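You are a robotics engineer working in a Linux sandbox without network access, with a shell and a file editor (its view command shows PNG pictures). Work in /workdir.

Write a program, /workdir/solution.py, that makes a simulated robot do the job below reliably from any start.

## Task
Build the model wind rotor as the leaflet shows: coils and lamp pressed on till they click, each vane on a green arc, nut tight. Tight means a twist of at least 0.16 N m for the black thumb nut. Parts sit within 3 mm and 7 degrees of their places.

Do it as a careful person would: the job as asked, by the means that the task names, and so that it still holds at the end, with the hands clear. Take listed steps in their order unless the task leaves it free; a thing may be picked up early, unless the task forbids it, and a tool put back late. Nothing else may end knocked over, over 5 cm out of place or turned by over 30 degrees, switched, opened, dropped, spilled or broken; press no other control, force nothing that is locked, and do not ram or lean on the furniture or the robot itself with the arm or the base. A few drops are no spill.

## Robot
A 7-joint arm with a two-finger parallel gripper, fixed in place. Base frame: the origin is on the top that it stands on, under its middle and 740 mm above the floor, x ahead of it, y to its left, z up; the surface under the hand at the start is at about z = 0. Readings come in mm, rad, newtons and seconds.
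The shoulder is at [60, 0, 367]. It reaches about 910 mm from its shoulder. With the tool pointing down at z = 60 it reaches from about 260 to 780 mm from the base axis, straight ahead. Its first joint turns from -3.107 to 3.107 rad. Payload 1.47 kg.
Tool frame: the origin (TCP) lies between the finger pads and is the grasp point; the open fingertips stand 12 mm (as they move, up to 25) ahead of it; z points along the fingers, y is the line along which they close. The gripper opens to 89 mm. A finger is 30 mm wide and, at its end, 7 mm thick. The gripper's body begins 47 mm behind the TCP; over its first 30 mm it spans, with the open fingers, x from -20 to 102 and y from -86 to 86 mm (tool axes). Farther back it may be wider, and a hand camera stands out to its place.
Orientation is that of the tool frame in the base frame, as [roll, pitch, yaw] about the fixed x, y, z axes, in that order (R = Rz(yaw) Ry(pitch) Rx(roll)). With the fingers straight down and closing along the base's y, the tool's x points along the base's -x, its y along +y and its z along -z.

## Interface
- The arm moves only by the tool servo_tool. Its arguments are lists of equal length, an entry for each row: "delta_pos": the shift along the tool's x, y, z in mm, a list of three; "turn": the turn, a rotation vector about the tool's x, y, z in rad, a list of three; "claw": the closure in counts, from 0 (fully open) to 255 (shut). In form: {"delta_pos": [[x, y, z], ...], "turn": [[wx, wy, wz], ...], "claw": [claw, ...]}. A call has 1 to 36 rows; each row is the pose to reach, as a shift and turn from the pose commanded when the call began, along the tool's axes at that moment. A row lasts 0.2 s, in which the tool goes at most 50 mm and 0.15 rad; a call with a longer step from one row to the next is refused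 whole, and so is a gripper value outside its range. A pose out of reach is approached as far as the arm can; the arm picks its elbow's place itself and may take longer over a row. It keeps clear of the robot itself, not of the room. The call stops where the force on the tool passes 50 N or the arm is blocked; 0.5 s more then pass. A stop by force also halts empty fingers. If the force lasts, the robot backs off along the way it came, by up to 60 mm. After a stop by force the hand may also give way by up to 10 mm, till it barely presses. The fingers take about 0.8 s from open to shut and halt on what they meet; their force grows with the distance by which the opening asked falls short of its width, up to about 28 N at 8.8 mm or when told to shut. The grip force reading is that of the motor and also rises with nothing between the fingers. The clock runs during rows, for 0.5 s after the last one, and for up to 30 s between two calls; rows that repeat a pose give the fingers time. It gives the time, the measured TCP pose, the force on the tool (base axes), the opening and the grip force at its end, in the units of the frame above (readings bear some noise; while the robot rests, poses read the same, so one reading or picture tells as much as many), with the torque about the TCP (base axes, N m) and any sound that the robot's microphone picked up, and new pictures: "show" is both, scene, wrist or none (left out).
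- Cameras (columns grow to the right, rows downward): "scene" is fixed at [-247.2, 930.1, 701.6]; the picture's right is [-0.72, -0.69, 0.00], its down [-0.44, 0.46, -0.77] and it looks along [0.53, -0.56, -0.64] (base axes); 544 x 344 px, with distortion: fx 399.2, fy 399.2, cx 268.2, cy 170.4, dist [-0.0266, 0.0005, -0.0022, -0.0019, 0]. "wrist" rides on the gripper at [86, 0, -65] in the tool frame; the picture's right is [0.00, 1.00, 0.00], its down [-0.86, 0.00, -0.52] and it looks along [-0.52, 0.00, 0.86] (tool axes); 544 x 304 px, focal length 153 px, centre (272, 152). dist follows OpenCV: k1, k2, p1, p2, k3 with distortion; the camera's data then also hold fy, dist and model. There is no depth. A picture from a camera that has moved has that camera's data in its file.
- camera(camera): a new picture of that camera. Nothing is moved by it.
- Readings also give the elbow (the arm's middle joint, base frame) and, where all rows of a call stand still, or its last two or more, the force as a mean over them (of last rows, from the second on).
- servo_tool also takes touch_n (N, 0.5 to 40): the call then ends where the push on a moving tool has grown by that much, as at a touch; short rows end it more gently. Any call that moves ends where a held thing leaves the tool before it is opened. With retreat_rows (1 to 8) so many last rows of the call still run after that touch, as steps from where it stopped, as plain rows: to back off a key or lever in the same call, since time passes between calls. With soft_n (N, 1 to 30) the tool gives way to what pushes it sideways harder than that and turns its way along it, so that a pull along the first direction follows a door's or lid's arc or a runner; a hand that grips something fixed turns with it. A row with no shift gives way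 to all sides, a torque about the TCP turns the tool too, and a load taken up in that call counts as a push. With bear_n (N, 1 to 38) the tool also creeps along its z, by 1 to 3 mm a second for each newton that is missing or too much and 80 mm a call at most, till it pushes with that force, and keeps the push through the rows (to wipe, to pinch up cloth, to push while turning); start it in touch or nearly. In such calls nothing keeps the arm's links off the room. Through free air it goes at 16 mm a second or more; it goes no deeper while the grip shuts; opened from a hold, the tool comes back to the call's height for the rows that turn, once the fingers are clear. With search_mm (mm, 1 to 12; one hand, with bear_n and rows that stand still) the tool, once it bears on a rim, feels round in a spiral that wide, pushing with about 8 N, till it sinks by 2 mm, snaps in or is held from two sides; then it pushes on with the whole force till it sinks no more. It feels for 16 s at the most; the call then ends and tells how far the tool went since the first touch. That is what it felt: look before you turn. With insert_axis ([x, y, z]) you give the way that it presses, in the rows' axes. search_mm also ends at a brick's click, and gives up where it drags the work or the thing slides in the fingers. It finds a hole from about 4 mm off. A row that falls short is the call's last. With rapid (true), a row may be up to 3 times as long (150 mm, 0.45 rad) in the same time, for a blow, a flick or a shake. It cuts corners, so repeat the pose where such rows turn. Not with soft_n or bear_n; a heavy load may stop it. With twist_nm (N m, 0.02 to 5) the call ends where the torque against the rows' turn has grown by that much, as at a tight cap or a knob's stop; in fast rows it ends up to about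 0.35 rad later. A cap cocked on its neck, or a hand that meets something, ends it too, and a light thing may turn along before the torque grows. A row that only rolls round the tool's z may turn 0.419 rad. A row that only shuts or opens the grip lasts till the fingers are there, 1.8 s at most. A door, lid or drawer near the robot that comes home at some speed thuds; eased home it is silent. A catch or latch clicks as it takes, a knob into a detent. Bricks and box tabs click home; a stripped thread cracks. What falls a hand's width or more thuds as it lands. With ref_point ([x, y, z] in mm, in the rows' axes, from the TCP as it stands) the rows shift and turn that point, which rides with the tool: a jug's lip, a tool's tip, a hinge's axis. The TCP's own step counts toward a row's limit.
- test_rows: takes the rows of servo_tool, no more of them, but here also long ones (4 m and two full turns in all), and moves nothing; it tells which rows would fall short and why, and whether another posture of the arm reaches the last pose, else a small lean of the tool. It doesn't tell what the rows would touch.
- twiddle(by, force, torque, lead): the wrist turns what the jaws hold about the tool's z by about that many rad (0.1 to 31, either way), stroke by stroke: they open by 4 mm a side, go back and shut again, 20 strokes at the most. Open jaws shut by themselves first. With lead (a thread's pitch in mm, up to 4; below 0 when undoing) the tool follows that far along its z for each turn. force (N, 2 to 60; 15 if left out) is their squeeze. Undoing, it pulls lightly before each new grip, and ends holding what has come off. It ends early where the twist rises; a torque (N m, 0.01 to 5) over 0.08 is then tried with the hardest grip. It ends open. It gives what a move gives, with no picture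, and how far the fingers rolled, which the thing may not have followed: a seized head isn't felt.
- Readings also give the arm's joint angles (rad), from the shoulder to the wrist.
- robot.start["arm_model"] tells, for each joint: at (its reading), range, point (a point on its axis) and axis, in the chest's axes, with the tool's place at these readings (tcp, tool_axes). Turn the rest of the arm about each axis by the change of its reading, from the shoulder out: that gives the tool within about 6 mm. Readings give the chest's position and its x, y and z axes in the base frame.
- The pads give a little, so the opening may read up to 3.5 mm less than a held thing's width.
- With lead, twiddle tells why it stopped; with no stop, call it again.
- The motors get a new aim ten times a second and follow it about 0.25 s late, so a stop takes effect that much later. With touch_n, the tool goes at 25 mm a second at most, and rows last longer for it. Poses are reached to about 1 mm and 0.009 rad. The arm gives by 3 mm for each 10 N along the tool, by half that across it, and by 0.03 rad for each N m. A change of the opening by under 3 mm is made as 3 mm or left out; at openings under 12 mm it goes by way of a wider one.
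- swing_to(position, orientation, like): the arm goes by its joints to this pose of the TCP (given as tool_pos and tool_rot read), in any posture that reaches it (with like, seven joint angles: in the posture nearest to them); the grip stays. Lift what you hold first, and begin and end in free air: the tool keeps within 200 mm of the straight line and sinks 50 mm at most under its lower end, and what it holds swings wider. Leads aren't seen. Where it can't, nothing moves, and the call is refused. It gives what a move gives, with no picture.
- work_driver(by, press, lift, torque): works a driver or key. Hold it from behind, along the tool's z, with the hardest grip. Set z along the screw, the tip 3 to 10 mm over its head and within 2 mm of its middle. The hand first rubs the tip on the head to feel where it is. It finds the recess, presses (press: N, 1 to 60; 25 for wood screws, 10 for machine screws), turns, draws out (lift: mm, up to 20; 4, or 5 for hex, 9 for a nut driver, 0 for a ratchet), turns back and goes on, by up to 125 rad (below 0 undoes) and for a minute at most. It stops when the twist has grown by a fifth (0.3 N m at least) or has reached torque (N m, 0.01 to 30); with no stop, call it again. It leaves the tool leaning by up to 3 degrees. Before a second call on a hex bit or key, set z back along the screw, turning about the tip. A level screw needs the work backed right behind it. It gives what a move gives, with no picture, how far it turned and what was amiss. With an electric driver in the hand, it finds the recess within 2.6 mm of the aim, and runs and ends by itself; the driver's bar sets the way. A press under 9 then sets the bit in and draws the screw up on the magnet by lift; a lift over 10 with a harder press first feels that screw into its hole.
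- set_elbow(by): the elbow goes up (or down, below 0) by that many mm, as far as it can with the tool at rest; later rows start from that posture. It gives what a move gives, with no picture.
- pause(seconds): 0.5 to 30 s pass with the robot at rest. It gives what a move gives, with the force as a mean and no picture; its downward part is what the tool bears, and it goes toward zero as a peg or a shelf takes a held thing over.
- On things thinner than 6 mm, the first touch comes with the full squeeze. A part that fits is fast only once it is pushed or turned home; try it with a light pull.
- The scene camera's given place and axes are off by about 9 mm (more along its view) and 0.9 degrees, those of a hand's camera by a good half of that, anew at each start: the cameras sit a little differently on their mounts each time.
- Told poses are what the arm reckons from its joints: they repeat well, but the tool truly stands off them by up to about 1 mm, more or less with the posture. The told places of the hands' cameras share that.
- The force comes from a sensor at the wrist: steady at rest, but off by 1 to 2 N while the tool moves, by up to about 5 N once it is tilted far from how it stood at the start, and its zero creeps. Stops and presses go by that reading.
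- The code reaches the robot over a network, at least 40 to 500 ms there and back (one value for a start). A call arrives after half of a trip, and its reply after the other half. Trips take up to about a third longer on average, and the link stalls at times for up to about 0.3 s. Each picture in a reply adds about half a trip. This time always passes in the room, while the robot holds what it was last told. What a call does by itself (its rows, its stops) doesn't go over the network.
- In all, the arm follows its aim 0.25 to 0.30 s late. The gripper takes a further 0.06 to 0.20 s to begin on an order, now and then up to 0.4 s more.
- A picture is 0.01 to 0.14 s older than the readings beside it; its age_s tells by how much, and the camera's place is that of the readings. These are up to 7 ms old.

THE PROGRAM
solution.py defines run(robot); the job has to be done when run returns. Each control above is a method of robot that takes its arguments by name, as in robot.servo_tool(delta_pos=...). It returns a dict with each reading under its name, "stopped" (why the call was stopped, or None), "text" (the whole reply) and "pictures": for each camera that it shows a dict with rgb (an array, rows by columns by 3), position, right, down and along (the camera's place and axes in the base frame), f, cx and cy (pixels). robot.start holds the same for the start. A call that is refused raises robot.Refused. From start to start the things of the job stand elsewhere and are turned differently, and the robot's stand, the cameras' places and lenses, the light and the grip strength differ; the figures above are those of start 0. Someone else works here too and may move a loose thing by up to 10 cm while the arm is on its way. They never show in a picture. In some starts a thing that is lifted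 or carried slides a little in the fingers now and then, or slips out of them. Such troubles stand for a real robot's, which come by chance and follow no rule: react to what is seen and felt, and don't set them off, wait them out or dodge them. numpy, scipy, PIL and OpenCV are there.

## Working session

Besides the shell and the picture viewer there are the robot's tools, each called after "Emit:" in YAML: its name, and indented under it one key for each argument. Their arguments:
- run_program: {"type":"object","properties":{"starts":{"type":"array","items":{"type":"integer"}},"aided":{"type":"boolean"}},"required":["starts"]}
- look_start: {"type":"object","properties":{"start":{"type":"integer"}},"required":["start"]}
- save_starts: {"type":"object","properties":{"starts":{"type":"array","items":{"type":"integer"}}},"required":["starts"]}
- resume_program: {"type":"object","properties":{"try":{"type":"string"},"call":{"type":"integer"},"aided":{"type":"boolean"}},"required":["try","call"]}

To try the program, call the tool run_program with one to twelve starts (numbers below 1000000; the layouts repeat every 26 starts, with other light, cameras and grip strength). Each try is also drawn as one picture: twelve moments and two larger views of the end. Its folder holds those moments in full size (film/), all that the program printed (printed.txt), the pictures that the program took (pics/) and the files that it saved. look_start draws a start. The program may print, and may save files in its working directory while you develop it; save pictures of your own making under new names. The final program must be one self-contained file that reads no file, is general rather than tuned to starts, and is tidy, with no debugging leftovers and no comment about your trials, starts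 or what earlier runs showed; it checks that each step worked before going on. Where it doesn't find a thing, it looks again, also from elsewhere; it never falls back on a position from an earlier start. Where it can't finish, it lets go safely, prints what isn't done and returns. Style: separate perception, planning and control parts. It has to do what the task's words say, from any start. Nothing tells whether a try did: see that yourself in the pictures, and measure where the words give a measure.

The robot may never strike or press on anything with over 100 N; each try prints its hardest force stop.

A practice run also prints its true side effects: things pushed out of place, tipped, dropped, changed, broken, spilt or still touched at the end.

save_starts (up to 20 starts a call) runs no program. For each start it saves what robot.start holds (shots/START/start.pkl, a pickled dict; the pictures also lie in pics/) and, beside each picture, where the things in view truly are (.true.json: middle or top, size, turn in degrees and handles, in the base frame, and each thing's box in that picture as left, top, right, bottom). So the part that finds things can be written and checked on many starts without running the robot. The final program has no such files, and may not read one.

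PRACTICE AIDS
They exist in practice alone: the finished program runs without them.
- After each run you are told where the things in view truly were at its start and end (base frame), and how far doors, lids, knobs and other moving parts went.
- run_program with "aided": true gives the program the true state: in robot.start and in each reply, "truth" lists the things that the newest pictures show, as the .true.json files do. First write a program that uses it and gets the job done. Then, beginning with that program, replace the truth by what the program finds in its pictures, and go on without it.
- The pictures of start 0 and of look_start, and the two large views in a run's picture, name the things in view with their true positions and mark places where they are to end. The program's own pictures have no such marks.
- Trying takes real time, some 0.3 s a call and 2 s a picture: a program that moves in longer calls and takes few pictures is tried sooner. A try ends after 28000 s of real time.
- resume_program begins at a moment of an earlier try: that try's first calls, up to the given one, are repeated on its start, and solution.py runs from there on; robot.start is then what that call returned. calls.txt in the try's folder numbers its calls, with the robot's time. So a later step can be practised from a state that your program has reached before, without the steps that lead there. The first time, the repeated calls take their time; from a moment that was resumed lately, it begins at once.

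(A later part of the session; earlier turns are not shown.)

```bash
cd /workdir && cat src/d_planning.py src/d_qgrips.py
```

```text
# ======================================================================================
# Planning: the arm's postures, free room and routes
# ======================================================================================

SHOULDER = np.array([60.0, 0.0, 367.0])
UPPER_ARM, FOREARM, WRIST = np.array([[52.5, 0, 293], [-77.5, 0, 342.5], [-76, 0, 247]])
LOWEST_JOINTS = np.array([-2.9, -1.5, -1, 0.62, -1.5, -1.55, -2.97])
HIGHEST_JOINTS = np.array([2.9, 1.9, 1, 3.23, 1.5, 2.95, 2.97])
FOLDED = 3.155  # the elbow's end stop; the arm gets a little closer still by tilting its elbow aside
ARM_RADIUS, CEILING, ROUTE_MARGIN = 50.0, 310.0, 20.0
FOREARM_BALLS = np.concatenate([[(0, 30, 0), (0, -30, 0)], np.linspace((-77.5, 0, 70), FOREARM, 8)])
HOUSING_BALLS = np.array([(0, -48, 0), (0, -45, -40), (0, -25, -90)])
WRIST_BALLS = np.array([(-76, 0, -25), (-76, 0, 10), (-38, 0, 0)])
SLABS = {VANE_BOARD: BOARD_TOP, DISC_BOARD: BOARD_TOP, BASE: BASE_TOP, DISC: 8.6, WHITE_PLATE: PLATE, GREEN_PLATE: PLATE}
SIDESTEPS = [np.zeros(3)] + [heading(k * math.pi / 4) * length for length in (35, 70) for k in range(8)]


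def arm_chain(joints):
    """The middles of balls that fill the arm from its elbow on, and the tool's pose, at these joint angles."""
    turns = [rotation(axis * angle) for axis, angle in zip((EZ, EY, EZ, EY, EZ, EY, EZ), joints)]
    upper = turns[0] @ turns[1] @ turns[2]
    fore = upper @ turns[3]
    last = fore @ turns[4] @ turns[5]
    elbow = SHOULDER + upper @ UPPER_ARM
    wrist = elbow + fore @ FOREARM
    balls = [elbow + FOREARM_BALLS @ fore.T, wrist + HOUSING_BALLS @ (fore @ turns[4]).T, wrist + WRIST_BALLS @ last.T]
    return np.concatenate(balls), make_pose(wrist + last @ WRIST, last @ turns[6] * [-1, -1, 1])


def posture(pose):
    """The joint angles, elbow up and wrist unflipped, that give the tool this pose; else None."""
    x, y, z, tcp = pose[:3].T
    roll = np.linspace(-math.pi, math.pi, 121)
    offset = np.outer(np.cos(roll), x) - np.outer(np.sin(roll), y)
    wrist = tcp - WRIST[2] * z + WRIST[0] * offset - SHOULDER
    upper, fore, span = norm(UPPER_ARM), norm(FOREARM), norm(wrist)
    swing, slope = np.arctan2(wrist[:, 1], wrist[:, 0]), np.arccos(wrist[:, 2] / span)
    at_shoulder = np.arccos(((upper ** 2 + span ** 2 - fore ** 2) / (2 * upper * span)).clip(-1, 1))
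    at_wrist = np.arccos(((fore ** 2 + span ** 2 - upper ** 2) / (2 * fore * span)).clip(-1, 1))
    lift = slope - at_shoulder - math.atan2(UPPER_ARM[0], UPPER_ARM[2])
    pitch = slope + at_wrist - math.atan2(FOREARM[0], FOREARM[2])
    along = heading(swing) * np.sin(pitch)[:, None] + np.outer(np.cos(pitch), EZ)
    side, hinge = heading(swing + math.pi / 2), np.cross(offset, z)
    twist = np.arctan2((hinge * np.cross(along, side)).sum(1), (hinge * side).sum(1))
    bend = np.arctan2((offset * along).sum(1), along @ z)
    joints = np.column_stack([swing, lift, 0 * roll, pitch - lift, twist, bend, roll])
    misfit = (along * hinge).sum(1)
    roots = np.flatnonzero(misfit[:-1] * misfit[1:] <= 0)
    if not len(roots):
        return None
    k = roots[np.abs(twist[roots]).argmin()]
    found = joints[k] + (joints[k + 1] - joints[k]) * misfit[k] / (misfit[k] - misfit[k + 1] + 1e-15)
    return found if np.all((found > LOWEST_JOINTS) & (found < HIGHEST_JOINTS)) and norm(wrist[k, :2]) > 80 else None


def tool_down(position, side, lean=0.0):
    """The tool pointing down with its camera toward the heading side, and leaning that way."""
    return flat_pose(position, side) @ spin(EY * lean) @ spin(EX * math.pi)


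def high_posture(joints, radius):
    """A posture with the tool high up and pointing down, and the first and the last joint as in these."""
    raised = posture(tool_down(at_height(SHOULDER + EX * radius, CEILING), 0))
    return np.concatenate([joints[:1], raised[1:6], joints[6:]])


def strain(joints):
    """How awkward a posture is: 0 at ease, about 1 near a limit."""
    elbow = max(0, 1.1 - joints[3]) + 4 * max(0, joints[3] - 2.95) + 3 * (joints[3] > FOLDED)
    return elbow + (joints[4] / 1.3) ** 4 + 3 * max(0, 0.35 - abs(joints[5])) + (joints[6] / 2.9) ** 8


class Scene:
    """What is known to stand on the table, and the tool's poses at which something went wrong."""

    def __init__(self):
        self.table, self.stand = Thing(TABLE, np.eye(4)), Thing(STAND, np.eye(4))
        self.things, self.mishaps = [self.table, self.stand], []

    def all(self, *shapes):
        return [thing for thing in self.things if thing.shape in shapes]

    def loose(self, *shapes):
        return [thing for thing in self.all(*shapes) if not thing.carrier]

    def built(self, *shapes):
        return [thing for thing in self.all(*shapes) if thing.carrier]

    def without(self, *things):
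        rest = Scene()
        rest.things, rest.mishaps = [thing for thing in self.things if thing not in things], self.mishaps
        return rest

    def screens(self, thing):
        """The things that may hide this one."""
        return [other for other in self.things if other is not thing and other.shape not in (TABLE, BACKDROP, VANE_BOARD, DISC_BOARD)
                and apart(other.middle, thing.middle) < other.shape.size + thing.shape.size + 80]

    def shift(self, thing, motion):
        """Moves a thing and all that is built on it."""
        thing.pose = motion @ thing.pose
        for rider in self.things:
            if rider.carrier is thing:
                self.shift(rider, motion)

    def drag(self, board, motion):
        """Moves a board or the base, and all that lies on it or is built on it."""
        for thing in self.loose(*GRIPS):
            if thing.gap(board, 3) < 3:
                thing.pose, thing.views = motion @ thing.pose if self.floor(thing.middle) else thing.pose, []
        self.shift(board, motion)

    def floor(self, points):
        """The height of the topmost flat face under each point."""
        heights = np.zeros(np.shape(points)[:-1])
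        for slab in self.all(*SLABS):
            inside = slab.shape.solids[0].distance(carry(inverse(slab.pose), points) * [1, 1, 0] + EZ) < 0
            heights = np.maximum(heights, inside * (slab.pose[2, 3] + SLABS[slab.shape]))
        return heights

    def is_taken(self, thing):
        """Whether something known fills the place where this part is thought to be."""
        return (thing.points[:, 2].min() < -7 or any(thing.gap(other, 1) < -3 for other in self.all(BACKDROP))
                or any(thing.gap(other, 1) < -3 - 3 * (other.shape in SLABS) or norm(thing.middle - other.middle) < 8
                       for other in self.screens(thing) if other.shape is not BASE))

    def rest(self, thing):
        """Raises a thing that was seen to reach into what it lies on."""
        if not thing.level and not (thing.shape is VANE and thing.upright):
            depth = -min(thing.gap(floor, 0.1) for floor in self.all(TABLE, VANE_BOARD, DISC_BOARD))
            thing.pose = shifted(thing.pose, EZ * depth)

    def covers(self, thing):
        """Whether another loose thing lies on this one."""
        lifted = [Thing(thing.shape, shifted(thing.pose, EZ * height)) for height in (6, 12, 18)]
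        return any(other.middle[2] > thing.middle[2] and min(body.gap(other, 1) for body in lifted) < -0.8
                   for other in self.screens(thing) if not other.upright)

    def room(self, body, limit, ignore=()):
        for thing in self.things:
            if limit > 0 and thing not in ignore:
                limit = body.gap(thing, limit)
        return limit

    def clearance(self, pose, opening, load=None, limit=30.0, ignore=(), joints=None):
        """The free room round the hand, the arm and a load, which is a thing posed in the tool's frame."""
        joints = posture(pose) if joints is None else joints
        if joints is None:
            return -math.inf
        limit = self.room(Thing(hand_shape(round(opening)), pose), limit, ignore)
        if load:
            limit = self.room(Thing(load.shape, pose @ load.pose), limit, ignore)
        balls = arm_chain(joints)[0]
        for thing in self.things:
            if thing.pose[2, 3] + thing.shape.height > 100:
                room = thing.shape.distance(carry(inverse(thing.pose), balls), 90) - ARM_RADIUS
                limit = min(limit, 4 * room + 10 if thing.shape is BACKDROP else room)  # the backdrop has its own margin
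        return limit

    def is_free(self, poses, opening, load, margin, ignore=()):
        return all(self.clearance(pose, opening, load, margin, ignore) >= margin for pose in poses)

    def exits(self, pose, opening, load=None):
        """Ways into free room as (corner, end): straight up or, failing that, first aside."""
        margin = np.clip(self.clearance(pose, opening, load) - 1, 0.1, 5)
        for aside in SIDESTEPS:
            ends = [shifted(pose, aside)]
            if not self.is_free(steps(pose, ends[0], 18, 1), opening, load, margin):
                continue
            while ends[-1][2, 3] < CEILING - 5:
                above = shifted(ends[-1], EZ * min(45, CEILING - ends[-1][2, 3]))
                if not self.is_free(steps(ends[-1], above, 23, 1), opening, load, margin):
                    break
                ends.append(above)
            found = [(ends[0], end) for end in ends if self.is_free([end], opening, load, ROUTE_MARGIN)]
            if found:
                return found
        return []

    def route(self, start, goal, opening, load=None):
        """The lowest free way as (way out, legs by the joints, way in), or None."""
        def leg(first, last):
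            joints = np.linspace(first, last, 2 + int(norm((last - first) * [1.5, 1.5, 1, 1, 1, 1, 0.6]) / 0.11))
            return [arm_chain(angles)[1] for angles in joints[1:]]

        pairs = sorted(itertools.product(self.exits(start, opening, load), self.exits(goal, opening, load)),
                       key=lambda pair: sum(end[2, 3] ** 2 for _, end in pair))
        for stops, radius in [((), 0)] + list(itertools.product(([0.5], [0, 1]), (380, 300, 460))):
            for way_out, way_in in pairs:
                first, last = posture(way_out[1]), posture(way_in[1])
                postures = [first] + [high_posture(first + (last - first) * share, radius) for share in stops] + [last]
                legs = [leg(*ends) for ends in zip(postures, postures[1:])]
                legs[-1][-1] = way_in[1]
                if self.is_free(sum(legs, []), opening, load, ROUTE_MARGIN):
                    return way_out, legs, way_in
        return None

    def way_back(self, joints, opening, load=None):
        """Free postures that lead from an unusual posture to a usual one high up; none if there is no such way."""
        outward = azimuth(place_of(arm_chain(joints)[1]) - SHOULDER) * np.eye(7)[0]
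        ways = [np.linspace(joints, high_posture(outward, radius), 17)[1:] for radius in (380, 460, 300)]
        return next((way for way in ways if all(self.clearance(arm_chain(angles)[1], opening, load, joints=angles) > 10 for angles in way)), [])

    def is_open(self, pose, opening, load=None):
        """Whether a way leads from the pose to high above the table."""
        return self.route(pose, arm_chain(high_posture(posture(pose), 300))[1], opening, load) is not None


# ======================================================================================
# Planning: grips, places and viewpoints
# ======================================================================================

PLAY = 10  # how much wider than a part the fingers open


class Grip:
    """The tool's pose in an upright part's frame, given by how far out and up a corner of the fingertips lies."""

    def __init__(self, width, lean, out, up, corner=15, side=0, cost=0.0, roll=0, aside=0):
        axes = tool_down((0, 0, 0), side * DEG, lean * DEG)
        self.pose = shifted(axes, heading(side * DEG) * out + EY * aside + EZ * up - carry(axes, (corner, 0, finger_tip(width))))
        self.pose, self.width, self.cost = self.pose @ spin(EZ * roll * DEG), width, cost


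class Grasp:
    """A way to take a thing: a grip, from which the tool may be skewed as far as the shutting fingers put right."""

    def __init__(self, thing, grip, pose, skew):
        self.thing, self.grip, self.cost = thing, grip, grip.cost + 4 * abs(skew) + abs((pose @ grip.pose)[2, 1])
        self.opening = grip.width / math.cos(skew) + 30 * abs(math.tan(skew)) + PLAY
        self.hold = inverse(thing.pose) @ turned(pose @ grip.pose, EZ * skew, carry(pose @ grip.pose, EZ * 20))
        self.held = inverse(grip.pose)

    @property
    def pose(self):
        return self.thing.pose @ self.hold

    def above(self, distance):
        """The pose from which the open fingers come down on both sides of the thing."""
        return shifted(self.pose, unit(EZ - self.pose[:3, 1] * self.pose[2, 1]) * distance)


def chord_grips(leans, ups, rolls=(0, 12, -12, 25, -25)):
    """Grips on a vane's two posts, also with the pads turned about its length."""
    return [Grip(2 * (POST * math.cos(turn * DEG) + POST_RADIUS), lean, -depth - POST * abs(math.sin(turn * DEG)), up, -15, side + turn,
                 abs(lean - leans[0][0]) / 40 + 1.5 / depth + abs(up - ups[0]) / 60 + (turn / 20) ** 2, roll)
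            for lean, roll in leans for depth in (8, 3, 1.3) for up in ups for side in (90, -90) for turn in rolls]


CHORD_GRIPS = chord_grips([(45, 0), (32, 0), (56, 0), (54, 180)], (22, 33, 10))
TOP_GRIPS = [Grip(20, lean, -9 * math.tan(lean * DEG), VANE_END - 18, 0, side, abs(abs(lean) - 12) / 60 + side / 400,
                  aside=(VANE_APEX - POST_RADIUS) / 2) for lean in (12, -12, 0, 20, -20) for side in (0, 180)]
END_GRIPS = [Grip(2 * VANE_END, 90, 0, 0, 0, 90 + turn, 0.9 + abs(turn) / 200, roll, 5.5 + 15 * abs(math.sin(turn * DEG)))
             for turn in range(-60, 61, 15) for roll in (90, -90)]
GRIPS = {LAMP: [Grip(21, 0, 15, 4), Grip(21, 18, 15, 1, cost=0.1)]
         + [Grip(21, lean, out + less, -3, cost=abs(lean - 35) / 60 + less / 6 + 0.2, roll=roll)
            for lean, out, roll in ((35, 16, 0), (45, 13, 0), (55, 9, 0), (54, 9, 180)) for less in (0, 2, 4)],
         COIL: [Grip(26, 20, 12, 2), Grip(26, 33, 14, 2, cost=0.2)],
         BEARING: [Grip(22, 33, 14, 5)], DISC: [Grip(22, 33, 15, 10.5)], WHITE_PLATE: [Grip(32, 33, 15, 7.5)],
         TUBE: [Grip(18, 33, 16, 40), Grip(18, 45, 14, 40, cost=0.4)], VANE: TOP_GRIPS,
         GREEN_PLATE: [Grip(28, lean, 15, 8, side=side, cost=lean / 30) for lean in (0, 10) for side in range(0, 90, 15)],
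         COLLAR: [Grip(22, 0, 15, 2), Grip(22, 10, 13, 1.5, cost=0.3)], NUT: [Grip(30, 0, 15, 3)]}
PRESSING = [Grip(0, 0, 15, 0), Grip(0, 20, 0, 0, cost=0.2), Grip(0, 33, 0, 0, cost=0.5)]
LEANS = list(itertools.product((0, 20, 35, 50), (0, 180)))
PULLING = [Grip(0, lean, 0, 0, cost=abs(lean - 20) / 60, roll=roll) for lean, roll in LEANS]


def vane_probes(spread, count):
    """Offsets at which to try a vane's pins, the likeliest first, given how far it may be off along, across and in degrees."""
    grid = itertools.product(np.arange(-6, 7, 1.5), np.arange(-3, 4, 1.5), range(-8, 9, 4))
    return [flat_pose((x, y, 0), twist * DEG) for x, y, twist in sorted(grid, key=lambda off: norm(np.divide(off, spread)))[:count]]


CHORD_PROBES, TOP_PROBES = vane_probes((0.6, 1.1, 3.3), 17), vane_probes((2.2, 0.75, 1.5), 19)
PLATE_PROBES = [spin(EZ * twist * DEG) for twist in (0, 1.2, -1.2, 2.4, -2.4, 3.6, -3.6, 4.8, -4.8)]


@functools.lru_cache(maxsize=None)
def standing_grips(shape):
    """Grips with which a part can be stood on a free place, however it stands or lies now."""
    if shape is VANE:
        return CHORD_GRIPS
    usual = GRIPS[shape][0]
    up = carry(usual.pose, (15, 0, finger_tip(usual.width)))[2]
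    grips = [Grip(usual.width, lean, min(15, 0.5 * (shape.height - up) / math.tan(lean * DEG + 0.01)), up, cost=lean / 60, roll=roll)
             for lean, roll in LEANS]
    for lean, roll in itertools.product((35, 45, 55), (0, 180)) if shape.radius < 16 else ():
        out = 30 * math.cos(lean * DEG) + 1.5 - shape.radius
        up = min(8, shape.height / 2 - 1) - out * math.tan(lean * DEG)
        grips.append(Grip(usual.width, lean, out, up, cost=1 + abs(lean - 45) / 40, roll=roll))
    return grips


@functools.lru_cache(maxsize=None)
def laying_grips(shape):
    """Grips with which a part that lies can be laid on a free place."""
    if shape is VANE:
        leans = [(90, 0), (90, 180), (72, 0), (72, 180), (40, 180)]
        return CHORD_GRIPS + END_GRIPS + chord_grips(leans, (15, 40, 60), (0, 12, -12, 25, -25, 38, -38))
    across = [Grip(GRIPS[shape][0].width, 90 - lean, -depth, shape.height / 2 + up - lean / 5, -15, 0, lean / 60 + 2 / depth, roll)
              for lean, roll in LEANS for depth in (shape.radius - 2.5, 3) for up in (15, 6)]
    lengthwise = [Grip(shape.height, 90, -depth, shape.height / 2, 0, 0, 0.3 + abs(aside) / 20 + 0.5 / depth, roll, aside)
                  for roll in (90, -90) for aside in (0, 6, -6, 10, -10) for depth in (shape.radius - 3, 0.5)]
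    return across + lengthwise


def alike(thing):
    """The poses at which a thing looks and fits as it does at its own."""
    if thing.shape is VANE:
        return [thing.pose, thing.pose @ spin(EY * math.pi)]
    if thing.shape in SLABS:
        return [thing.pose @ turn for turn in turns(4)]
    poses = [thing.pose]
    if thing.shape is not LAMP:
        poses.append(thing.pose @ make_pose(EZ * thing.shape.height, rotation(EX * math.pi)))
    if thing.upright:
        return [pose @ turn for pose in poses for turn in turns(24) if pose[2, 2] > 0]
    return [make_pose(place_of(pose), axes_from(pose[:3, 2], EZ)) @ spin(EZ * roll * DEG)
            for pose in poses for roll in (0, 14, -14, 28, -28)]


def effort(scene, poses, opening, ignore=()):
    """How tight and awkward these poses are for the hand and the arm; infinite where they won't do."""
    total = 0.0
    for pose in poses:
        room = scene.clearance(pose, opening, None, 20, ignore)
        if room < 0.3:
            return math.inf
        total += 3 / (room + 1) - 3 / 21 + strain(posture(pose))
    return total / len(poses) + sum(max(np.divide(difference(poses[0], mishap), (170, 0.45))) < 1 for mishap in scene.mishaps)


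def best_first(options, effort_of):
    """Yields the items of (cost, item) pairs by cost plus effort, and works an effort out only when it matters."""
    heap = sorted((cost, k, False, item) for k, (cost, item) in enumerate(options))
    while heap and heap[0][0] < math.inf:
        cost, k, whole, item = heapq.heappop(heap)
        if whole:
            yield item
        else:
            heapq.heappush(heap, (cost + effort_of(item), k, True, item))


class Goal:
    """Seats on an anchor, how high above them a part first meets a pin or a hole, and how high it is let go."""

    def __init__(self, anchor, seats, rise, drop=0.0):
        self.anchor, self.seats, self.rise, self.drop = anchor, seats, rise, drop

    def seat_of(self, thing, slack=0):
        """The pose of the seat on which the thing has come down, if any."""
        height = {GREEN_PLATE: 0.8, VANE: 3.2}.get(thing.shape, 7.5)
        for pose in (self.anchor.pose @ seat for seat in self.seats):
            off = thing.middle - carry(pose, thing.shape.middle)
            if thing.upright and norm(off[:2]) < 3.5 + slack and -6 - slack < off[2] < height + slack:
                return pose
        return None

    def ranked(self, scene, load, opening):
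        """Yields (effort, seat) for the seats that the load can be brought to, the best first."""
        def total(k):
            efforts[k] = effort(scene, column(ends[k], heights), opening)
            return efforts[k]

        heights, efforts = np.linspace(self.drop, self.rise + 10, 3 + int(self.rise / 30)), {}
        ends = [self.anchor.pose @ seat @ inverse(load.pose) for seat in self.seats]
        postures = [posture(shifted(end, EZ * self.drop)) for end in ends]
        for k in best_first([(strain(joints), k) for k, joints in enumerate(postures) if joints is not None], total):
            if scene.is_open(shifted(ends[k], EZ * heights[-1]), opening, load):
                yield efforts[k], self.seats[k]

    def effort(self, scene, shape, grip):
        """The least effort of bringing a part in this grip to a seat."""
        return next(self.ranked(scene, Thing(shape, inverse(grip.pose)), grip.width + PLAY), [math.inf])[0]


def all_grasps(thing, grips, most_skew):
    return [Grasp(thing, grip, pose, skew * DEG) for pose in alike(thing) for grip in grips
            if (pose @ grip.pose)[2, 2] < -0.3
            for skew in ([0] if thing.upright or grip.width > WIDEST - 2 * PLAY else range(-most_skew, most_skew + 1, 13))]


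def taking_effort(scene, grasp):
    taking = effort(scene, [grasp.above(distance) for distance in (0.7, 8, 25, 50)], grasp.opening, [grasp.thing])
    shutting = np.arange(grasp.grip.width, grasp.opening - 3, 12) if taking < math.inf else ()
    return taking if all(scene.is_free([grasp.above(0.7)], opening, None, 0.3, [grasp.thing]) for opening in shutting) else math.inf


def grasps(scene, things, grips, goal, most_skew, most_cost=math.inf):
    """Yields the grasps with which one of the things can be brought to the goal, the best first."""
    @functools.lru_cache(maxsize=None)
    def placing(thing, grip):
        return goal.effort(scene.without(thing), thing.shape, grip)

    def total(grasp):
        taking = taking_effort(scene, grasp)
        return taking + placing(grasp.thing, grasp.grip) if taking < math.inf else taking

    options = [(grasp.cost, grasp) for thing in things if not scene.covers(thing)
               for grasp in all_grasps(thing, grips, most_skew) if grasp.cost < most_cost]
    return (grasp for grasp in itertools.islice(best_first(options, total), 30) if scene.is_open(grasp.above(45), grasp.opening))


def stopover(scene, shape, anchor, seats, grips, rise, drop):
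    """A goal made of those seats that are free and from which one of the grips takes the part again."""
    def serves(thing):
        return (scene.room(thing, 5, scene.all(TABLE, VANE_BOARD, DISC_BOARD)) >= 5
                and any(taking_effort(scene, grasp) < 2.5 + len(scene.mishaps) for grasp in all_grasps(thing, grips, 0)))

    return Goal(anchor, [seat for seat in seats if serves(Thing(shape, anchor.pose @ seat))], rise, drop)


def crowding(scene, points, spared=None):
    """How hemmed in these places are: about 1 where the hand just has room."""
    total = 0
    for thing in scene.things[1:]:
        is_board = thing.shape in (VANE_BOARD, DISC_BOARD)
        room = np.min([solid.distance(carry(inverse(thing.pose), points)) for solid in thing.shape.solids[is_board:]], 0)
        total += (min(130, 45 + thing.top[2] * (not is_board)) / room.clip(1)) ** 4 * (thing is not spared)
    return total


def remoteness(points):
    return abs(apart(points, SHOULDER) - 430) / 120


def free_spots(scene, near):
    """The three handiest flat places with room round them, among the things on the table."""
    grid = np.array([(x, y, 0.0) for x, y in itertools.product(*(range(low, high, 15) for low, high in zip(*WORKSPACE)))])
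    known = Delaunay(np.concatenate([thing.points[:, :2] for thing in scene.all(STAND, VANE_BOARD, DISC_BOARD)]))
    grid = grid[known.find_simplex(grid[:, :2]) >= 0]
    grid[:, 2] = scene.floor(grid)
    bother = apart(grid, near) / 400 + remoteness(grid) ** 2 + crowding(scene, grid) + 100 * (grid[:, 2] > BOARD_TOP + 1)
    spots = []
    for _ in range(3):
        spots.append(make_pose(grid[bother.argmin()]))
        bother[apart(grid, place_of(spots[-1])) < 60] = math.inf
    return spots


def pulls(scene, thing):
    """Yields (pose of the shut fingers on the thing, corner, shift) for sliding it to a handier place, the best first."""
    def bother(shift):
        return remoteness(thing.middle + shift) ** 3 + crowding(scene, thing.middle + shift, thing) ** 0.5

    def slides(start, end):
        way = steps(shifted(thing.pose, start + EZ), shifted(thing.pose, end + EZ), 3, 1)
        return all(Thing(thing.shape, pose).gap(other, 0.1) > least for pose in way for other, least in gaps.items())

    def ways(ends):
        for shift in ends:
            yield from itertools.islice(((corner, shift) for corner in corners if slides(corner, shift)), 1)

    def frees(way):
        moved = Thing(thing.shape, shifted(thing.pose, way[1]))
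        return any(taking_effort(rest, grasp) < 1.5 for grasp in all_grasps(moved, sure, 0))

    rest, axis = scene.without(thing), azimuth(thing.pose[:3, 2])
    sure = [grip for grip in {*standing_grips(thing.shape), *laying_grips(thing.shape)} if grip.cost < 0.9]
    gaps = {other: thing.gap(other, 0.1) - 0.7 for other in rest.things[1:] if other.shape is not BACKDROP}
    corners = [corner for corner in np.outer((0, 25, -25, 38, -38, 50, -50), heading(axis))
               if remoteness(thing.middle + corner) < remoteness(thing.middle) + 0.1 and slides(0, corner)]
    shifts = [heading(axis + angle) * length for angle in np.arange(0, 360, 5) * DEG for length in (12, 25, 50, 100, 130)]
    crests = [thing.top + thing.pose[:3, 2] * along for along in ((0, 28, -28) if thing.shape is VANE else [0])]
    touches = [(finger.cost, make_pose(crest) @ turn @ finger.pose) for finger in PULLING for turn in turns(24) for crest in crests]
    freeing = filter(frees, ways(sorted(shifts, key=lambda shift: bother(shift) / bother(0) + norm(shift) / 150)))
    better = ways(shift for shift in sorted(shifts, key=bother) if bother(shift) < 0.9 * bother(0))
    for corner, shift in itertools.chain(itertools.islice(freeing, 12), itertools.islice(better, 12)):
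        def trouble(pose):
            way = [shifted(pose, point) for point in np.linspace(corner, shift, 4)]
            return effort(scene, column(pose, (0, -4, 30)) + way, 0, [thing])

        ahead = [(cost - carry(pose, EZ * finger_tip(0)) @ unit(shift) / 60, pose) for cost, pose in touches]
        yield from ((pose, corner, shift) for pose in itertools.islice(best_first(ahead, trouble), 2))


def detours(scene, things, goal=None):
    """Yields (things, grips, stopover, most skew) for bringing one of the things to where it stands, or lies, better."""
    shape, spots = things[0].shape, free_spots(scene, things[0].middle)
    onward = [grip for grip in GRIPS[shape] if not goal or goal.effort(scene.without(*things), shape, grip) < math.inf]
    if shape is VANE:
        stand = stopover(scene, shape, scene.all(VANE_BOARD)[0], HOLDER_SEATS, onward, PIN_LENGTH, 0)
    else:
        stand = stopover(scene, shape, scene.table, [spot @ turn for spot in spots for turn in turns(12)], onward, 9, 9)
    yield things, standing_grips(shape), stand, 0 if shape is VANE else 13
    lying = [thing for thing in things if not thing.upright]
    if lying:
        as_now = shifted(lying[0].pose, -at_height(lying[0].middle, lying[0].points[:, 2].min()))
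        seats = [spot @ turn @ pose for spot in spots for turn in turns(8) for pose in lying_poses(shape) + alike(Thing(shape, as_now))[:2]]
        handy = sorted(standing_grips(shape), key=lambda grip: grip.cost)[:20]
        yield lying, laying_grips(shape), stopover(scene, shape, scene.table, seats, handy, 6, 6), 13 if shape is VANE else 26


def turnings(scene, goal):
    """Yields (grasp on a built vane, angle) for turning the rotor, if the goal's seats on it are hard to reach as it stands."""
    def motion(angle):
        return turned(np.eye(4), EZ * angle, goal.anchor.middle)

    def placing(angle):
        scene.shift(goal.anchor, motion(angle))
        least = min(grip.cost + goal.effort(scene, VANE, grip) for grip in TOP_GRIPS)
        scene.shift(goal.anchor, motion(-angle))
        return least

    def turning(option):
        grasp, angle = option
        way = [motion(angle * share) @ grasp.above(height) for share in (1 / 3, 2 / 3, 1) for height in (0, 50)]
        return taking_effort(scene, grasp) + effort(scene, way, grasp.opening, scene.built(VANE))

    now = placing(0)
    after = {angle: placing(angle) for angle in np.array([30, -30, 60, -60, 90, -90]) * DEG if now > 1.5}
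    options = [(least + abs(angle) / 3 + grasp.cost, (grasp, angle)) for angle, least in after.items() if least + 1 < now
               for vane in scene.built(VANE) for grasp in all_grasps(vane, TOP_GRIPS, 0)]
    return best_first(options, turning)


def viewpoints(point, height, offset, joints):
    """Yields tool poses that high above the point and that far beside it, the handiest first."""
    def bother(pose):
        angles = posture(pose)
        return math.inf if angles is None else strain(angles) + 0.3 * abs(angles[6] - joints[6])

    outward, options = azimuth(point - SHOULDER), []
    for side, lean in itertools.product(outward + np.arange(-150, 151, 30) * DEG, np.array([0, 15, 30, 45, -20, -35]) * DEG):
        pose = tool_down(point + EZ * height - heading(side) * offset, side)
        options.append((3 * abs(lean), turned(pose, heading(outward - math.pi / 2) * lean, point)))
    return best_first(options, bother)
```

```bash
cd /workdir && cat src/b_parts.py src/e_control.py dev/site.py
```

```text
# ======================================================================================
# Models of the kit's parts, the furniture and the hand
# ======================================================================================

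ANY, DARK, LIGHT, GREEN = range(4)  # what tells the inner side of an edge from the outer


class Edge:
    """A crease or a printed line: points, their tangents and the ways that lead outward."""

    def __init__(self, points, tangents, outward, cue):
        self.rows, self.cue = np.stack(np.broadcast_arrays(points, tangents, outward), 1), cue

    def seen_from(self, eye):
        return self.rows


class Flank:
    """The outlines of a cone with foot and head at (radius, z), where its normal's y exceeds facing."""

    def __init__(self, foot, head, at=(0, 0), cue=ANY, facing=-2.0):
        foot, head = np.array(foot, float), np.array(head, float)
        self.profile = foot + np.outer(shares(norm(head - foot) / 3), head - foot)
        self.slope, self.at, self.cue, self.facing = unit(head - foot), at_height(at, 0), cue, facing

    def seen_from(self, eye):
        eye = eye - self.at
        (radius, z), (dr, dz) = self.profile[0], self.slope
        cosine = (radius * dz - (z - eye[2]) * dr) / (dz * max(norm(eye[:2]), 1e-6))
        sides = [np.zeros((0, 3, 3))]
        for sign in (-1, 1) if abs(cosine) < 1 else ():
            out = heading(azimuth(eye) + sign * math.acos(cosine))
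            points = self.at + np.outer(self.profile[:, 0], out) + np.outer(self.profile[:, 1], EZ)
            if out[1] > self.facing:
                sides.append(np.stack(np.broadcast_arrays(points, out * dr + EZ * dz, out * dz - EZ * dr), 1))
        return np.concatenate(sides)


def shares(count):
    count = max(2, int(count))
    return (np.arange(count) + 0.5) / count


def circle(radius, z, at=(0, 0), cue=ANY):
    out = heading(2 * math.pi * shares(np.clip(2.4 * radius, 12, 72)))
    return Edge(out * radius + at_height(at, z), np.cross(EZ, out), out, cue)


def line(a, b, outward, cue=ANY):
    a, b = np.array(a, float), np.array(b, float)
    return Edge(a + np.outer(shares(min(norm(b - a) / 2.5, 30)), b - a), unit(b - a), outward, cue)


def rectangle(x, y, z, cue=ANY):
    return [edge for s in (1, -1) for edge in (line((s * x, 2 - y, z), (s * x, y - 2, z), s * EX, cue),
                                               line((2 - x, s * y, z), (x - 2, s * y, z), s * EY, cue))]


class Shape:
    """The solids that a thing is made of and the edges that it shows, in its own frame."""

    def __init__(self, name, solids, edges=()):
        self.name, self.solids, self.edges = name, solids, edges
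        skeletons = [solid.skeleton() for solid in solids]
        self.points = np.concatenate(skeletons)
        self.core = np.concatenate([0.75 * points + 0.25 * points.mean(0) for points in skeletons])[::1 + len(self.points) // 100]
        self.lows, self.highs = np.swapaxes([(points.min(0) - 2, points.max(0) + 2) for points in skeletons], 0, 1)
        self.bounds = Box(self.points.min(0), self.points.max(0))
        self.middle = (self.bounds.low + self.bounds.high) / 2
        self.size = norm(self.points - self.middle).max()
        self.radius, self.height = norm(self.points[:, :2]).max(), self.bounds.high[2]

    def hides(self, points, eye, skin=0.25):
        return np.any([solid.hides(points, eye, skin) for solid in self.solids], 0)

    def distance(self, points, limit):
        points = points[((points > self.bounds.low - limit) & (points < self.bounds.high + limit)).all(1)]
        if not len(points):
            return limit
        near = ((points.max(0) > self.lows - limit) & (points.min(0) < self.highs + limit)).all(1)
        return min([limit] + [solid.distance(points).min() for solid in itertools.compress(self.solids, near)])


class Thing:
    """A shape at a pose. Once it is built in, it has a carrier; once it is looked at closely, views and their credit."""

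    def __init__(self, shape, pose):
        self.shape, self.pose, self.carrier, self.views, self.credit = shape, pose, None, [], 0.0

    @property
    def points(self):
        return carry(self.pose, self.shape.points)

    @property
    def top(self):
        return at_height(self.middle, self.points[:, 2].max())

    @property
    def level(self):
        return abs(self.pose[2, 2]) > 0.9999

    @property
    def levelled(self):
        return turned(self.pose, np.cross(self.pose[:3, 2], EZ) * np.sign(self.pose[2, 2]), self.middle)

    @property
    def middle(self):
        return carry(self.pose, self.shape.middle)

    @property
    def upright(self):
        return abs(self.pose[2, 2]) > 0.9

    def gap(self, other, limit):
        """The least distance to another thing, or the limit if that is less."""
        if math.dist(self.middle, other.middle) > self.shape.size + other.shape.size + limit:
            return limit
        mine = inverse(other.pose) @ self.pose
        limit = other.shape.distance(carry(mine, self.shape.points), limit)
        return self.shape.distance(carry(inverse(mine), other.shape.points), limit) if limit > 0 else limit


def ring(name, radius, height, bore, cue=ANY):
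    edges = [circle(radius, height), circle(bore, height, cue=cue), circle(radius, 0), circle(bore, 0),
             Flank((radius, 1), (radius, height - 1))]
    return Shape(name, [Rod(radius, 0, height)], edges)


def lying_poses(shape):
    """The ways in which a part lies along x, with its middle over the origin."""
    height = (shape.bounds.high - shape.middle)[1]
    return [make_pose(EZ * height, axes_from(EX, x)) @ make_pose(-shape.middle) for x in ((EY, -EY) if shape is VANE else [EZ])]


def plate_holes():
    return [circle(3.15, PLATE, heading(k * math.pi / 2) * (SLOT + s * POST)) for k in range(4) for s in (1, -1)]


def base_shape():
    solids = [Box((-100, -75, 0), (100, 75, BASE_TOP - 2)), Box((-97, -72, 0), (97, 72, BASE_TOP)), Rod(3.8, BASE_TOP, SHAFT_TOP)]
    edges = rectangle(100, 75, BASE_TOP - 2) + [Flank((3.8, BASE_TOP + 3), (3.8, SHAFT_TOP - 3)), circle(3.1, SHAFT_TOP)]
    for pin in COIL_PINS + [LAMP_PIN]:
        solids.append(Rod(3, BASE_TOP, PIN_TOP, pin))
        edges.append(Flank((3.3, BASE_TOP + 1), (3.0, PIN_TOP - 3), pin))
    return Shape("base", solids, edges)


def vane_shapes():
    """Two posts with a pin at each end and a bent wall between them that bulges toward y; and its two ends alone."""
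    bend, centre = 19.0, np.array([0, VANE_APEX - 19.0, 0])
    solids = [Box((bend - 2.2, -4, -VANE_END), (bend - 0.3, 4, VANE_END), flat_pose(centre, math.pi / 2 + angle))
              for angle in np.linspace(-0.87, 0.87, 5)]
    sides, rims, hollows = [Flank((bend, 2 - VANE_END), (bend, VANE_END - 2), centre, GREEN, facing=0.35)], [], []
    wall, around = heading(math.pi / 2 + np.linspace(-1.05, 1.05, 14)), heading(2 * math.pi * shares(10))
    for end in EZ, -EZ:
        rims += [Edge(centre + wall * radius + end * VANE_END, np.cross(EZ, wall), end, GREEN) for radius in (bend, bend - 2)]
        hollows.append(Edge(centre + wall * (bend - 2) + end * VANE_END, np.cross(EZ, wall), -wall, LIGHT))
    for post in (POST * EX, -POST * EX):
        solids += [Rod(POST_RADIUS, -VANE_END, VANE_END, post), Rod(2.5, -VANE_TIP, VANE_TIP, post)]
        sides.append(Flank((POST_RADIUS, 2 - VANE_END), (POST_RADIUS, VANE_END - 2), post, GREEN))
        for s in (1, -1):
            rims.append(Edge(post + around * POST_RADIUS + s * EZ * VANE_END, np.cross(EZ, around), s * EZ, GREEN))
            sides.append(Flank((2.8, s * (VANE_END + 2.2) - 2), (2.8, s * (VANE_END + 2.2) + 2), post, GREEN))
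    return Shape("vane", solids, sides + rims), Shape("vane's ends", solids, rims + hollows)


def board_shape(name, holders, pegs):
    x, y = 135, 155.3
    solids = [Box((-x, -y, 0), (x, y, BOARD_TOP))] + [Rod(3.5, BOARD_TOP, 27, peg) for peg in pegs]
    for s in (1, -1):
        solids += [Box((s * x, -y, 0), (s * (x - 3.8), y, 10)), Box((-x, s * y, 0), (x, s * (y - 3.8), 10))]
    solids += [Box((-28.3, -10.2, -9), (28.3, 22.3, 0), make_pose(holder)) for holder in holders]
    holes = [circle(3.4, holder[2], holder + s * POST * EX, DARK) for holder in holders for s in (1, -1)]
    return Shape(name, solids, rectangle(x, y, 10) + holes)


def leaflet_shapes():
    """A card that leans back from its foot, toward y; and the room round it, the wall and its shelf, to be kept out of."""
    face = make_pose((0, 0, 5.7), rotation(EX * 60.3 * DEG))
    edges = [line(*carry(face, [(s * 211, 5, 0), (s * 211, 150, 0)]), s * EX, LIGHT) for s in (1, -1)]
    edges.append(line(*carry(face, [(-205, 0, 0), (205, 0, 0)]), -EY, LIGHT))
    return (Shape("leaflet", [Box((-211, 0, -6), (211, 301, 0), face)], edges),
            Shape("backdrop", [Box((-222, 10, -60), (222, 312, 8), face), Box((-900, 180, 0), (900, 600, 600)),
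                               Box((-900, -165, 672), (900, 600, 900))]))


def finger_tip(opening):
    """How far ahead of the TCP the fingers end."""
    return math.sqrt(55 ** 2 - (min(opening, WIDEST) / 2 - 8.9) ** 2) - 29.5


@functools.lru_cache(maxsize=None)
def hand_shape(opening, whole=True):
    """The whole hand, or what its own camera sees of it."""
    half, tip = min(opening, WIDEST) / 2, finger_tip(opening)
    solids = [Box((-20, -50, -125), (30, 50, -47))]
    if whole:
        solids += [Rod(44, -250, -125), Box((-58, -19, -117), (-20, 19, -78)), Box((-38, -45, -125), (38, 45, -77)),
                   Box((73, -15, -97), (102, 15, -62)), Box((30, -15, -130), (90, 15, -90))]
    for s in (1, -1):
        solids += [Box((-15, s * half, tip - 10), (15, s * (half + 7), tip)),
                   Box((-15, s * half, tip - 40), (15, s * (half + 13), tip - 10)),
                   Box((-15, s * (half + 2), tip - 58), (15, s * (half + 26), tip - 40)),
                   Box((-15, s * (half + 2), -95), (15, s * (half + 42), tip - 58))]
    return Shape("hand", solids)


WIDEST = 89  # the gripper's opening
BASE_TOP, PIN_TOP, SHAFT_TOP, BOARD_TOP, PLATE = 22.0, 35.0, 185.0, 6.0, 6.0
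SLOT, POST, POST_RADIUS, VANE_APEX, VANE_END, VANE_TIP = 46.0, 17.0, 4.4, 15.1, 43.0, 48.6
PIN_LENGTH = VANE_TIP - VANE_END
COIL_PINS = [np.array([26.3 * a, 26.3 * b, BASE_TOP]) for a in (1, -1) for b in (1, -1)]
LAMP_PIN = np.array([80.6, -56.2, BASE_TOP])
HOLDERS = [np.array([x, y, 14.3]) for x in (60, -60) for y in (25, 95)]
HOLDER_SEATS = [make_pose(holder + EZ * VANE_END) @ turn for holder in HOLDERS for turn in turns(2)]

BASE, (VANE, VANE_ENDS) = base_shape(), vane_shapes()
VANE_HOLES = Shape("holes", [Box((-25, -8, -VANE_TIP), (25, 8, -VANE_END))], [circle(3.3, -VANE_END, s * POST * EX, DARK) for s in (1, -1)])
COIL, BEARING, TUBE = ring("coil", 12.9, 18, 4.9), ring("bearing", 10.8, 21, 4.75, DARK), ring("spacer tube", 8.8, 71, 4.5)
TUBE_ENDS = Shape("tube's ends", TUBE.solids, TUBE.edges[:4])
COLLAR, NUT = ring("collar", 10.8, 9, 4.7), ring("thumb nut", 14.8, 15, 4.25)
LAMP = Shape("lamp", [Rod(10.8, 0, 14), Rod(9.1, 14, 24), Rod(6.8, 24, 32)],
             [circle(10.8, 0), circle(4, 0), circle(10.8, 14), circle(6.8, 32), Flank((10.8, 1), (10.8, 13.5)),
              Flank((9.2, 15), (9.1, 24)), Flank((9.1, 24.5), (6.8, 32))])
DISC = Shape("magnet disc", [Rod(52, 0, 8), Box((-11.1, -11.1, 8), (11.1, 11.1, 28))],
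             [circle(52, 8), circle(4.2, 28)] + rectangle(11.1, 11.1, 28)
             + [circle(9.4, 8.6, heading((k + 0.5) * math.pi / 4) * 37) for k in range(8)])
WHITE_PLATE = Shape("white plate", [Rod(72, 0, PLATE), Box((-15.9, -15.9, PLATE), (15.9, 15.9, 18))],
                    [circle(72.3, PLATE)] + rectangle(15.9, 15.9, 18) + rectangle(11.4, 11.4, 18) + plate_holes())
GREEN_PLATE = Shape("green plate", [Rod(72, 0, PLATE), Rod(13.8, PLATE, 18)],
                    [circle(72, PLATE), circle(13.8, 18), circle(4.45, 18)] + plate_holes())
RIMS = {plate: Shape("rim", [Rod(plate.radius, 0, height)], [circle(plate.radius, height, cue=cue)])
        for plate, height, cue in ((DISC, 8, DARK), (WHITE_PLATE, PLATE, LIGHT), (GREEN_PLATE, PLATE, GREEN))}
VANE_BOARD, DISC_BOARD = board_shape("vane board", HOLDERS, []), board_shape("disc board", [], [(85, 110.5)])
LEAFLET, BACKDROP = leaflet_shapes()
FURNITURE = [VANE_BOARD, DISC_BOARD, BASE]
KIT = [GREEN_PLATE, WHITE_PLATE, DISC, LAMP, BEARING, NUT, COLLAR, TUBE] + 4 * [VANE, COIL]
ROTOR = Shape("rotor", [Rod(73, 43, 149), Rod(15, 149, SHAFT_TOP)])
TABLE = Shape("table", [Box((-2000, -2000, -100), (2000, 2000, 0))])
STAND = Shape("robot's stand", [Box((-125, -125, 58), (145, 215, 100)), Box((-125, -70, 0), (90, 160, 58)),
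                                Rod(32, 100, 900, (-85, 170)), Rod(88, 100, 330, (60, 0)), Rod(60, 330, 375, (60, 0))])


# ======================================================================================
# Control
# ======================================================================================

class Setback(Exception):
    """A step did not work as planned."""


class Surprise(Setback):
    """A thing has slipped or moved, through no fault of the plan."""


class Arm:
    """Turns poses in the base frame into the robot's rows, and keeps its latest readings."""

    def __init__(self, robot):
        self.robot, self.claw, self.clicks, self.holds, self.trail = robot, 0, 0, 0, []
        self.read(robot.start)

    def read(self, reply):
        self.aim = self.pose = make_pose(reply["tool_pos"], Rotation.from_euler("xyz", reply["tool_rot"]).as_matrix())
        self.force, self.joints = np.array(reply["ft_force"], float), np.array(reply["joint angles"])
        self.opening, self.reply = reply["opening"], reply
        self.trail.append(self.pose)
        self.listen(reply)
        DBG.reply(reply)  #DBG
        if self.holds and (self.opening < self.holds / 2 or "left the tool" in reply["text"]):
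            self.holds = 0
            raise Surprise("a part slipped out of the fingers")

    def listen(self, reply):
        self.clicks += sum(row.count("snap") for row in reply.get("text", "").splitlines() if row.startswith("heard"))

    def act(self, control, **arguments):
        self.read(getattr(self.robot, control)(**arguments))

    def rows(self, poses):
        local = [inverse(self.aim) @ pose for pose in poses]
        return dict(delta_pos=[place_of(pose).tolist() for pose in local], turn=[rotvec(pose).tolist() for pose in local],
                    claw=[self.claw] * len(poses))

    def reaches(self, poses):
        reply = self.robot.test_rows(**self.rows(poses[::-1][::1 + len(poses) // 36][::-1]))
        if "would fall short" in reply: DBG.say(reply["would fall short"][:200], posture(poses[-1]))  #DBG
        return "would fall short" not in reply

    def send(self, poses, **options):
        """Makes one call and tells whether its rows ran to their end."""
        self.act("servo_tool", **self.rows(poses), **options)
        done = not self.reply["stopped"] and "out of reach" not in self.reply["text"]
        if done and "bear_n" not in options:
            self.aim = blend(poses[-1], self.pose, 0.2 if norm(self.force) < 4 else 0)
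        return done

    def follow(self, poses, speed=200.0, **options):
        """Goes through the poses and tells whether the tool got to the last."""
        rows = []
        for pose in poses:
            last = rows[-1] if rows else self.aim
            if pose is poses[-1] or max(np.divide(difference(last, pose), (1.5, 0.01))) > 1:
                rows += steps(last, pose, speed * 0.2, 0.12)
        while rows:
            count = len(list(itertools.takewhile(lambda row: difference(self.aim, row)[1] < 2.2, rows[:36])))
            if not self.send(rows[:count], **options):
                return False
            rows = rows[count:]
        return True

    def move(self, pose, speed=100.0):
        if not self.follow([pose], speed):
            raise Setback("the arm was stopped on its way")

    def feel(self, pose, force=4.0, speed=25.0, **options):
        """Moves slowly, ending at a touch; tells whether the tool got there untouched."""
        return self.follow([pose], speed, touch_n=force, **options)

    def bear_down(self, lowest):
        """Lowers the tool, at most to that height, till it presses lightly; tells whether it does."""
        touches = not self.feel(shifted(self.aim, EZ * (lowest - self.aim[2, 3])), 3)
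        return touches and self.send([shifted(self.pose, -EZ * 2)])

    def search(self, force, radius):
        """Bears down and feels round for a hole."""
        self.send([self.aim] * 2, bear_n=force, search_mm=radius, insert_axis=(-self.aim[2, :3]).tolist())

    def roll(self, angle, **options):
        """Turns the tool about its own axis."""
        self.send([self.aim @ spin(EZ * part) for part in np.linspace(0, angle, 2 + int(abs(angle) / 0.2))[1:]], **options)

    def trim(self, pose):
        """Takes out what the tool stands off the pose, in free air."""
        for _ in range(3):
            if max(np.divide(difference(self.pose, pose), (0.55, 0.006))) > 1:
                self.aim = blend(self.aim, self.pose, 0.7)
                self.feel(pose, 6)

    def open_to(self, opening):
        claw = int(np.clip(round(255 * (1 - opening / 90)), 0, 255))
        if claw != self.claw:
            self.claw = claw
            self.send([self.aim])

    def swing(self, pose, joints):
        angles = Rotation.from_matrix(pose[:3, :3]).as_euler("xyz")
        self.act("swing_to", position=place_of(pose).tolist(), orientation=angles.tolist(), like=joints.tolist())
        if self.reply["stopped"]:
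            raise Setback("the arm was stopped on its way")
        if abs(self.joints - joints).max() > .5: DBG.say('POSTURE', self.joints, joints, place_of(pose))  #DBG
        self.aim, self.trail = pose, [pose]

    def cross(self, poses):
        """Goes along the poses by the joints, which keeps the elbow up; tells whether the arm could."""
        for piece in np.array_split(poses, 1 + len(poses) // 14):
            try:
                self.swing(piece[-1], posture(piece[-1]))
            except self.robot.Refused:
                DBG.say('swing refused', self.joints, posture(piece[-1]))  #DBG
                if not self.reaches(list(piece)):
                    return False
                if not self.follow(list(piece)):
                    raise Setback("the arm was stopped on its way")
        return True

    def picture(self):
        reply = self.robot.camera(camera="wrist")
        self.listen(reply)
        DBG.picture(self, reply)  #DBG
        return reply["pictures"]["wrist"]
exec(open('/workdir/dev/lib.py').read())
def mkjob(things):
    job=Job.__new__(Job); job.scene=Scene(); job.scene.things+=[Thing(t.shape,t.pose) for t in things if t.shape not in (TABLE,STAND)]; job.load=None; return job
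def efforts(job):
    sc,base=job.scene,job.base; sc=sc.without(*sc.loose(*KIT)); out=[]
    def least(shape,goal,s=sc): return min(g.cost+goal.effort(s,shape,g) for g in GRIPS[shape])
    out.append(least(LAMP,job.on_pin(LAMP_PIN)))
    out.append(max(least(COIL,job.on_pin(p)) for p in COIL_PINS))
    for shape in BEARING,DISC,WHITE_PLATE,TUBE,GREEN_PLATE,COLLAR,NUT:
        out.append(least(shape,Goal(base,[make_pose(EZ*SEATS[shape])@t for t in turns(24)],SHAFT_TOP-SEATS[shape],15 if shape is BEARING else 0)))
    out.append(least(VANE,Goal(base,[t@make_pose((SLOT,0,51+PLATE+VANE_END)) for t in turns(12)],PIN_LENGTH)))
    return np.array(out)
if __name__=='__main__':
    W=worlds(); print('lamp coil bear disc white tube green collar nut vane')
    for k in sorted(W):
        t=time.time(); job=mkjob(W[k]); print(k,job.base.middle[:2].round(),efforts(job).round(1),'%.0fs'%(time.time()-t),flush=True)
    job=mkjob(DBG.scene(points(40,215)[1]).things); print(215,efforts(job).round(1))
```

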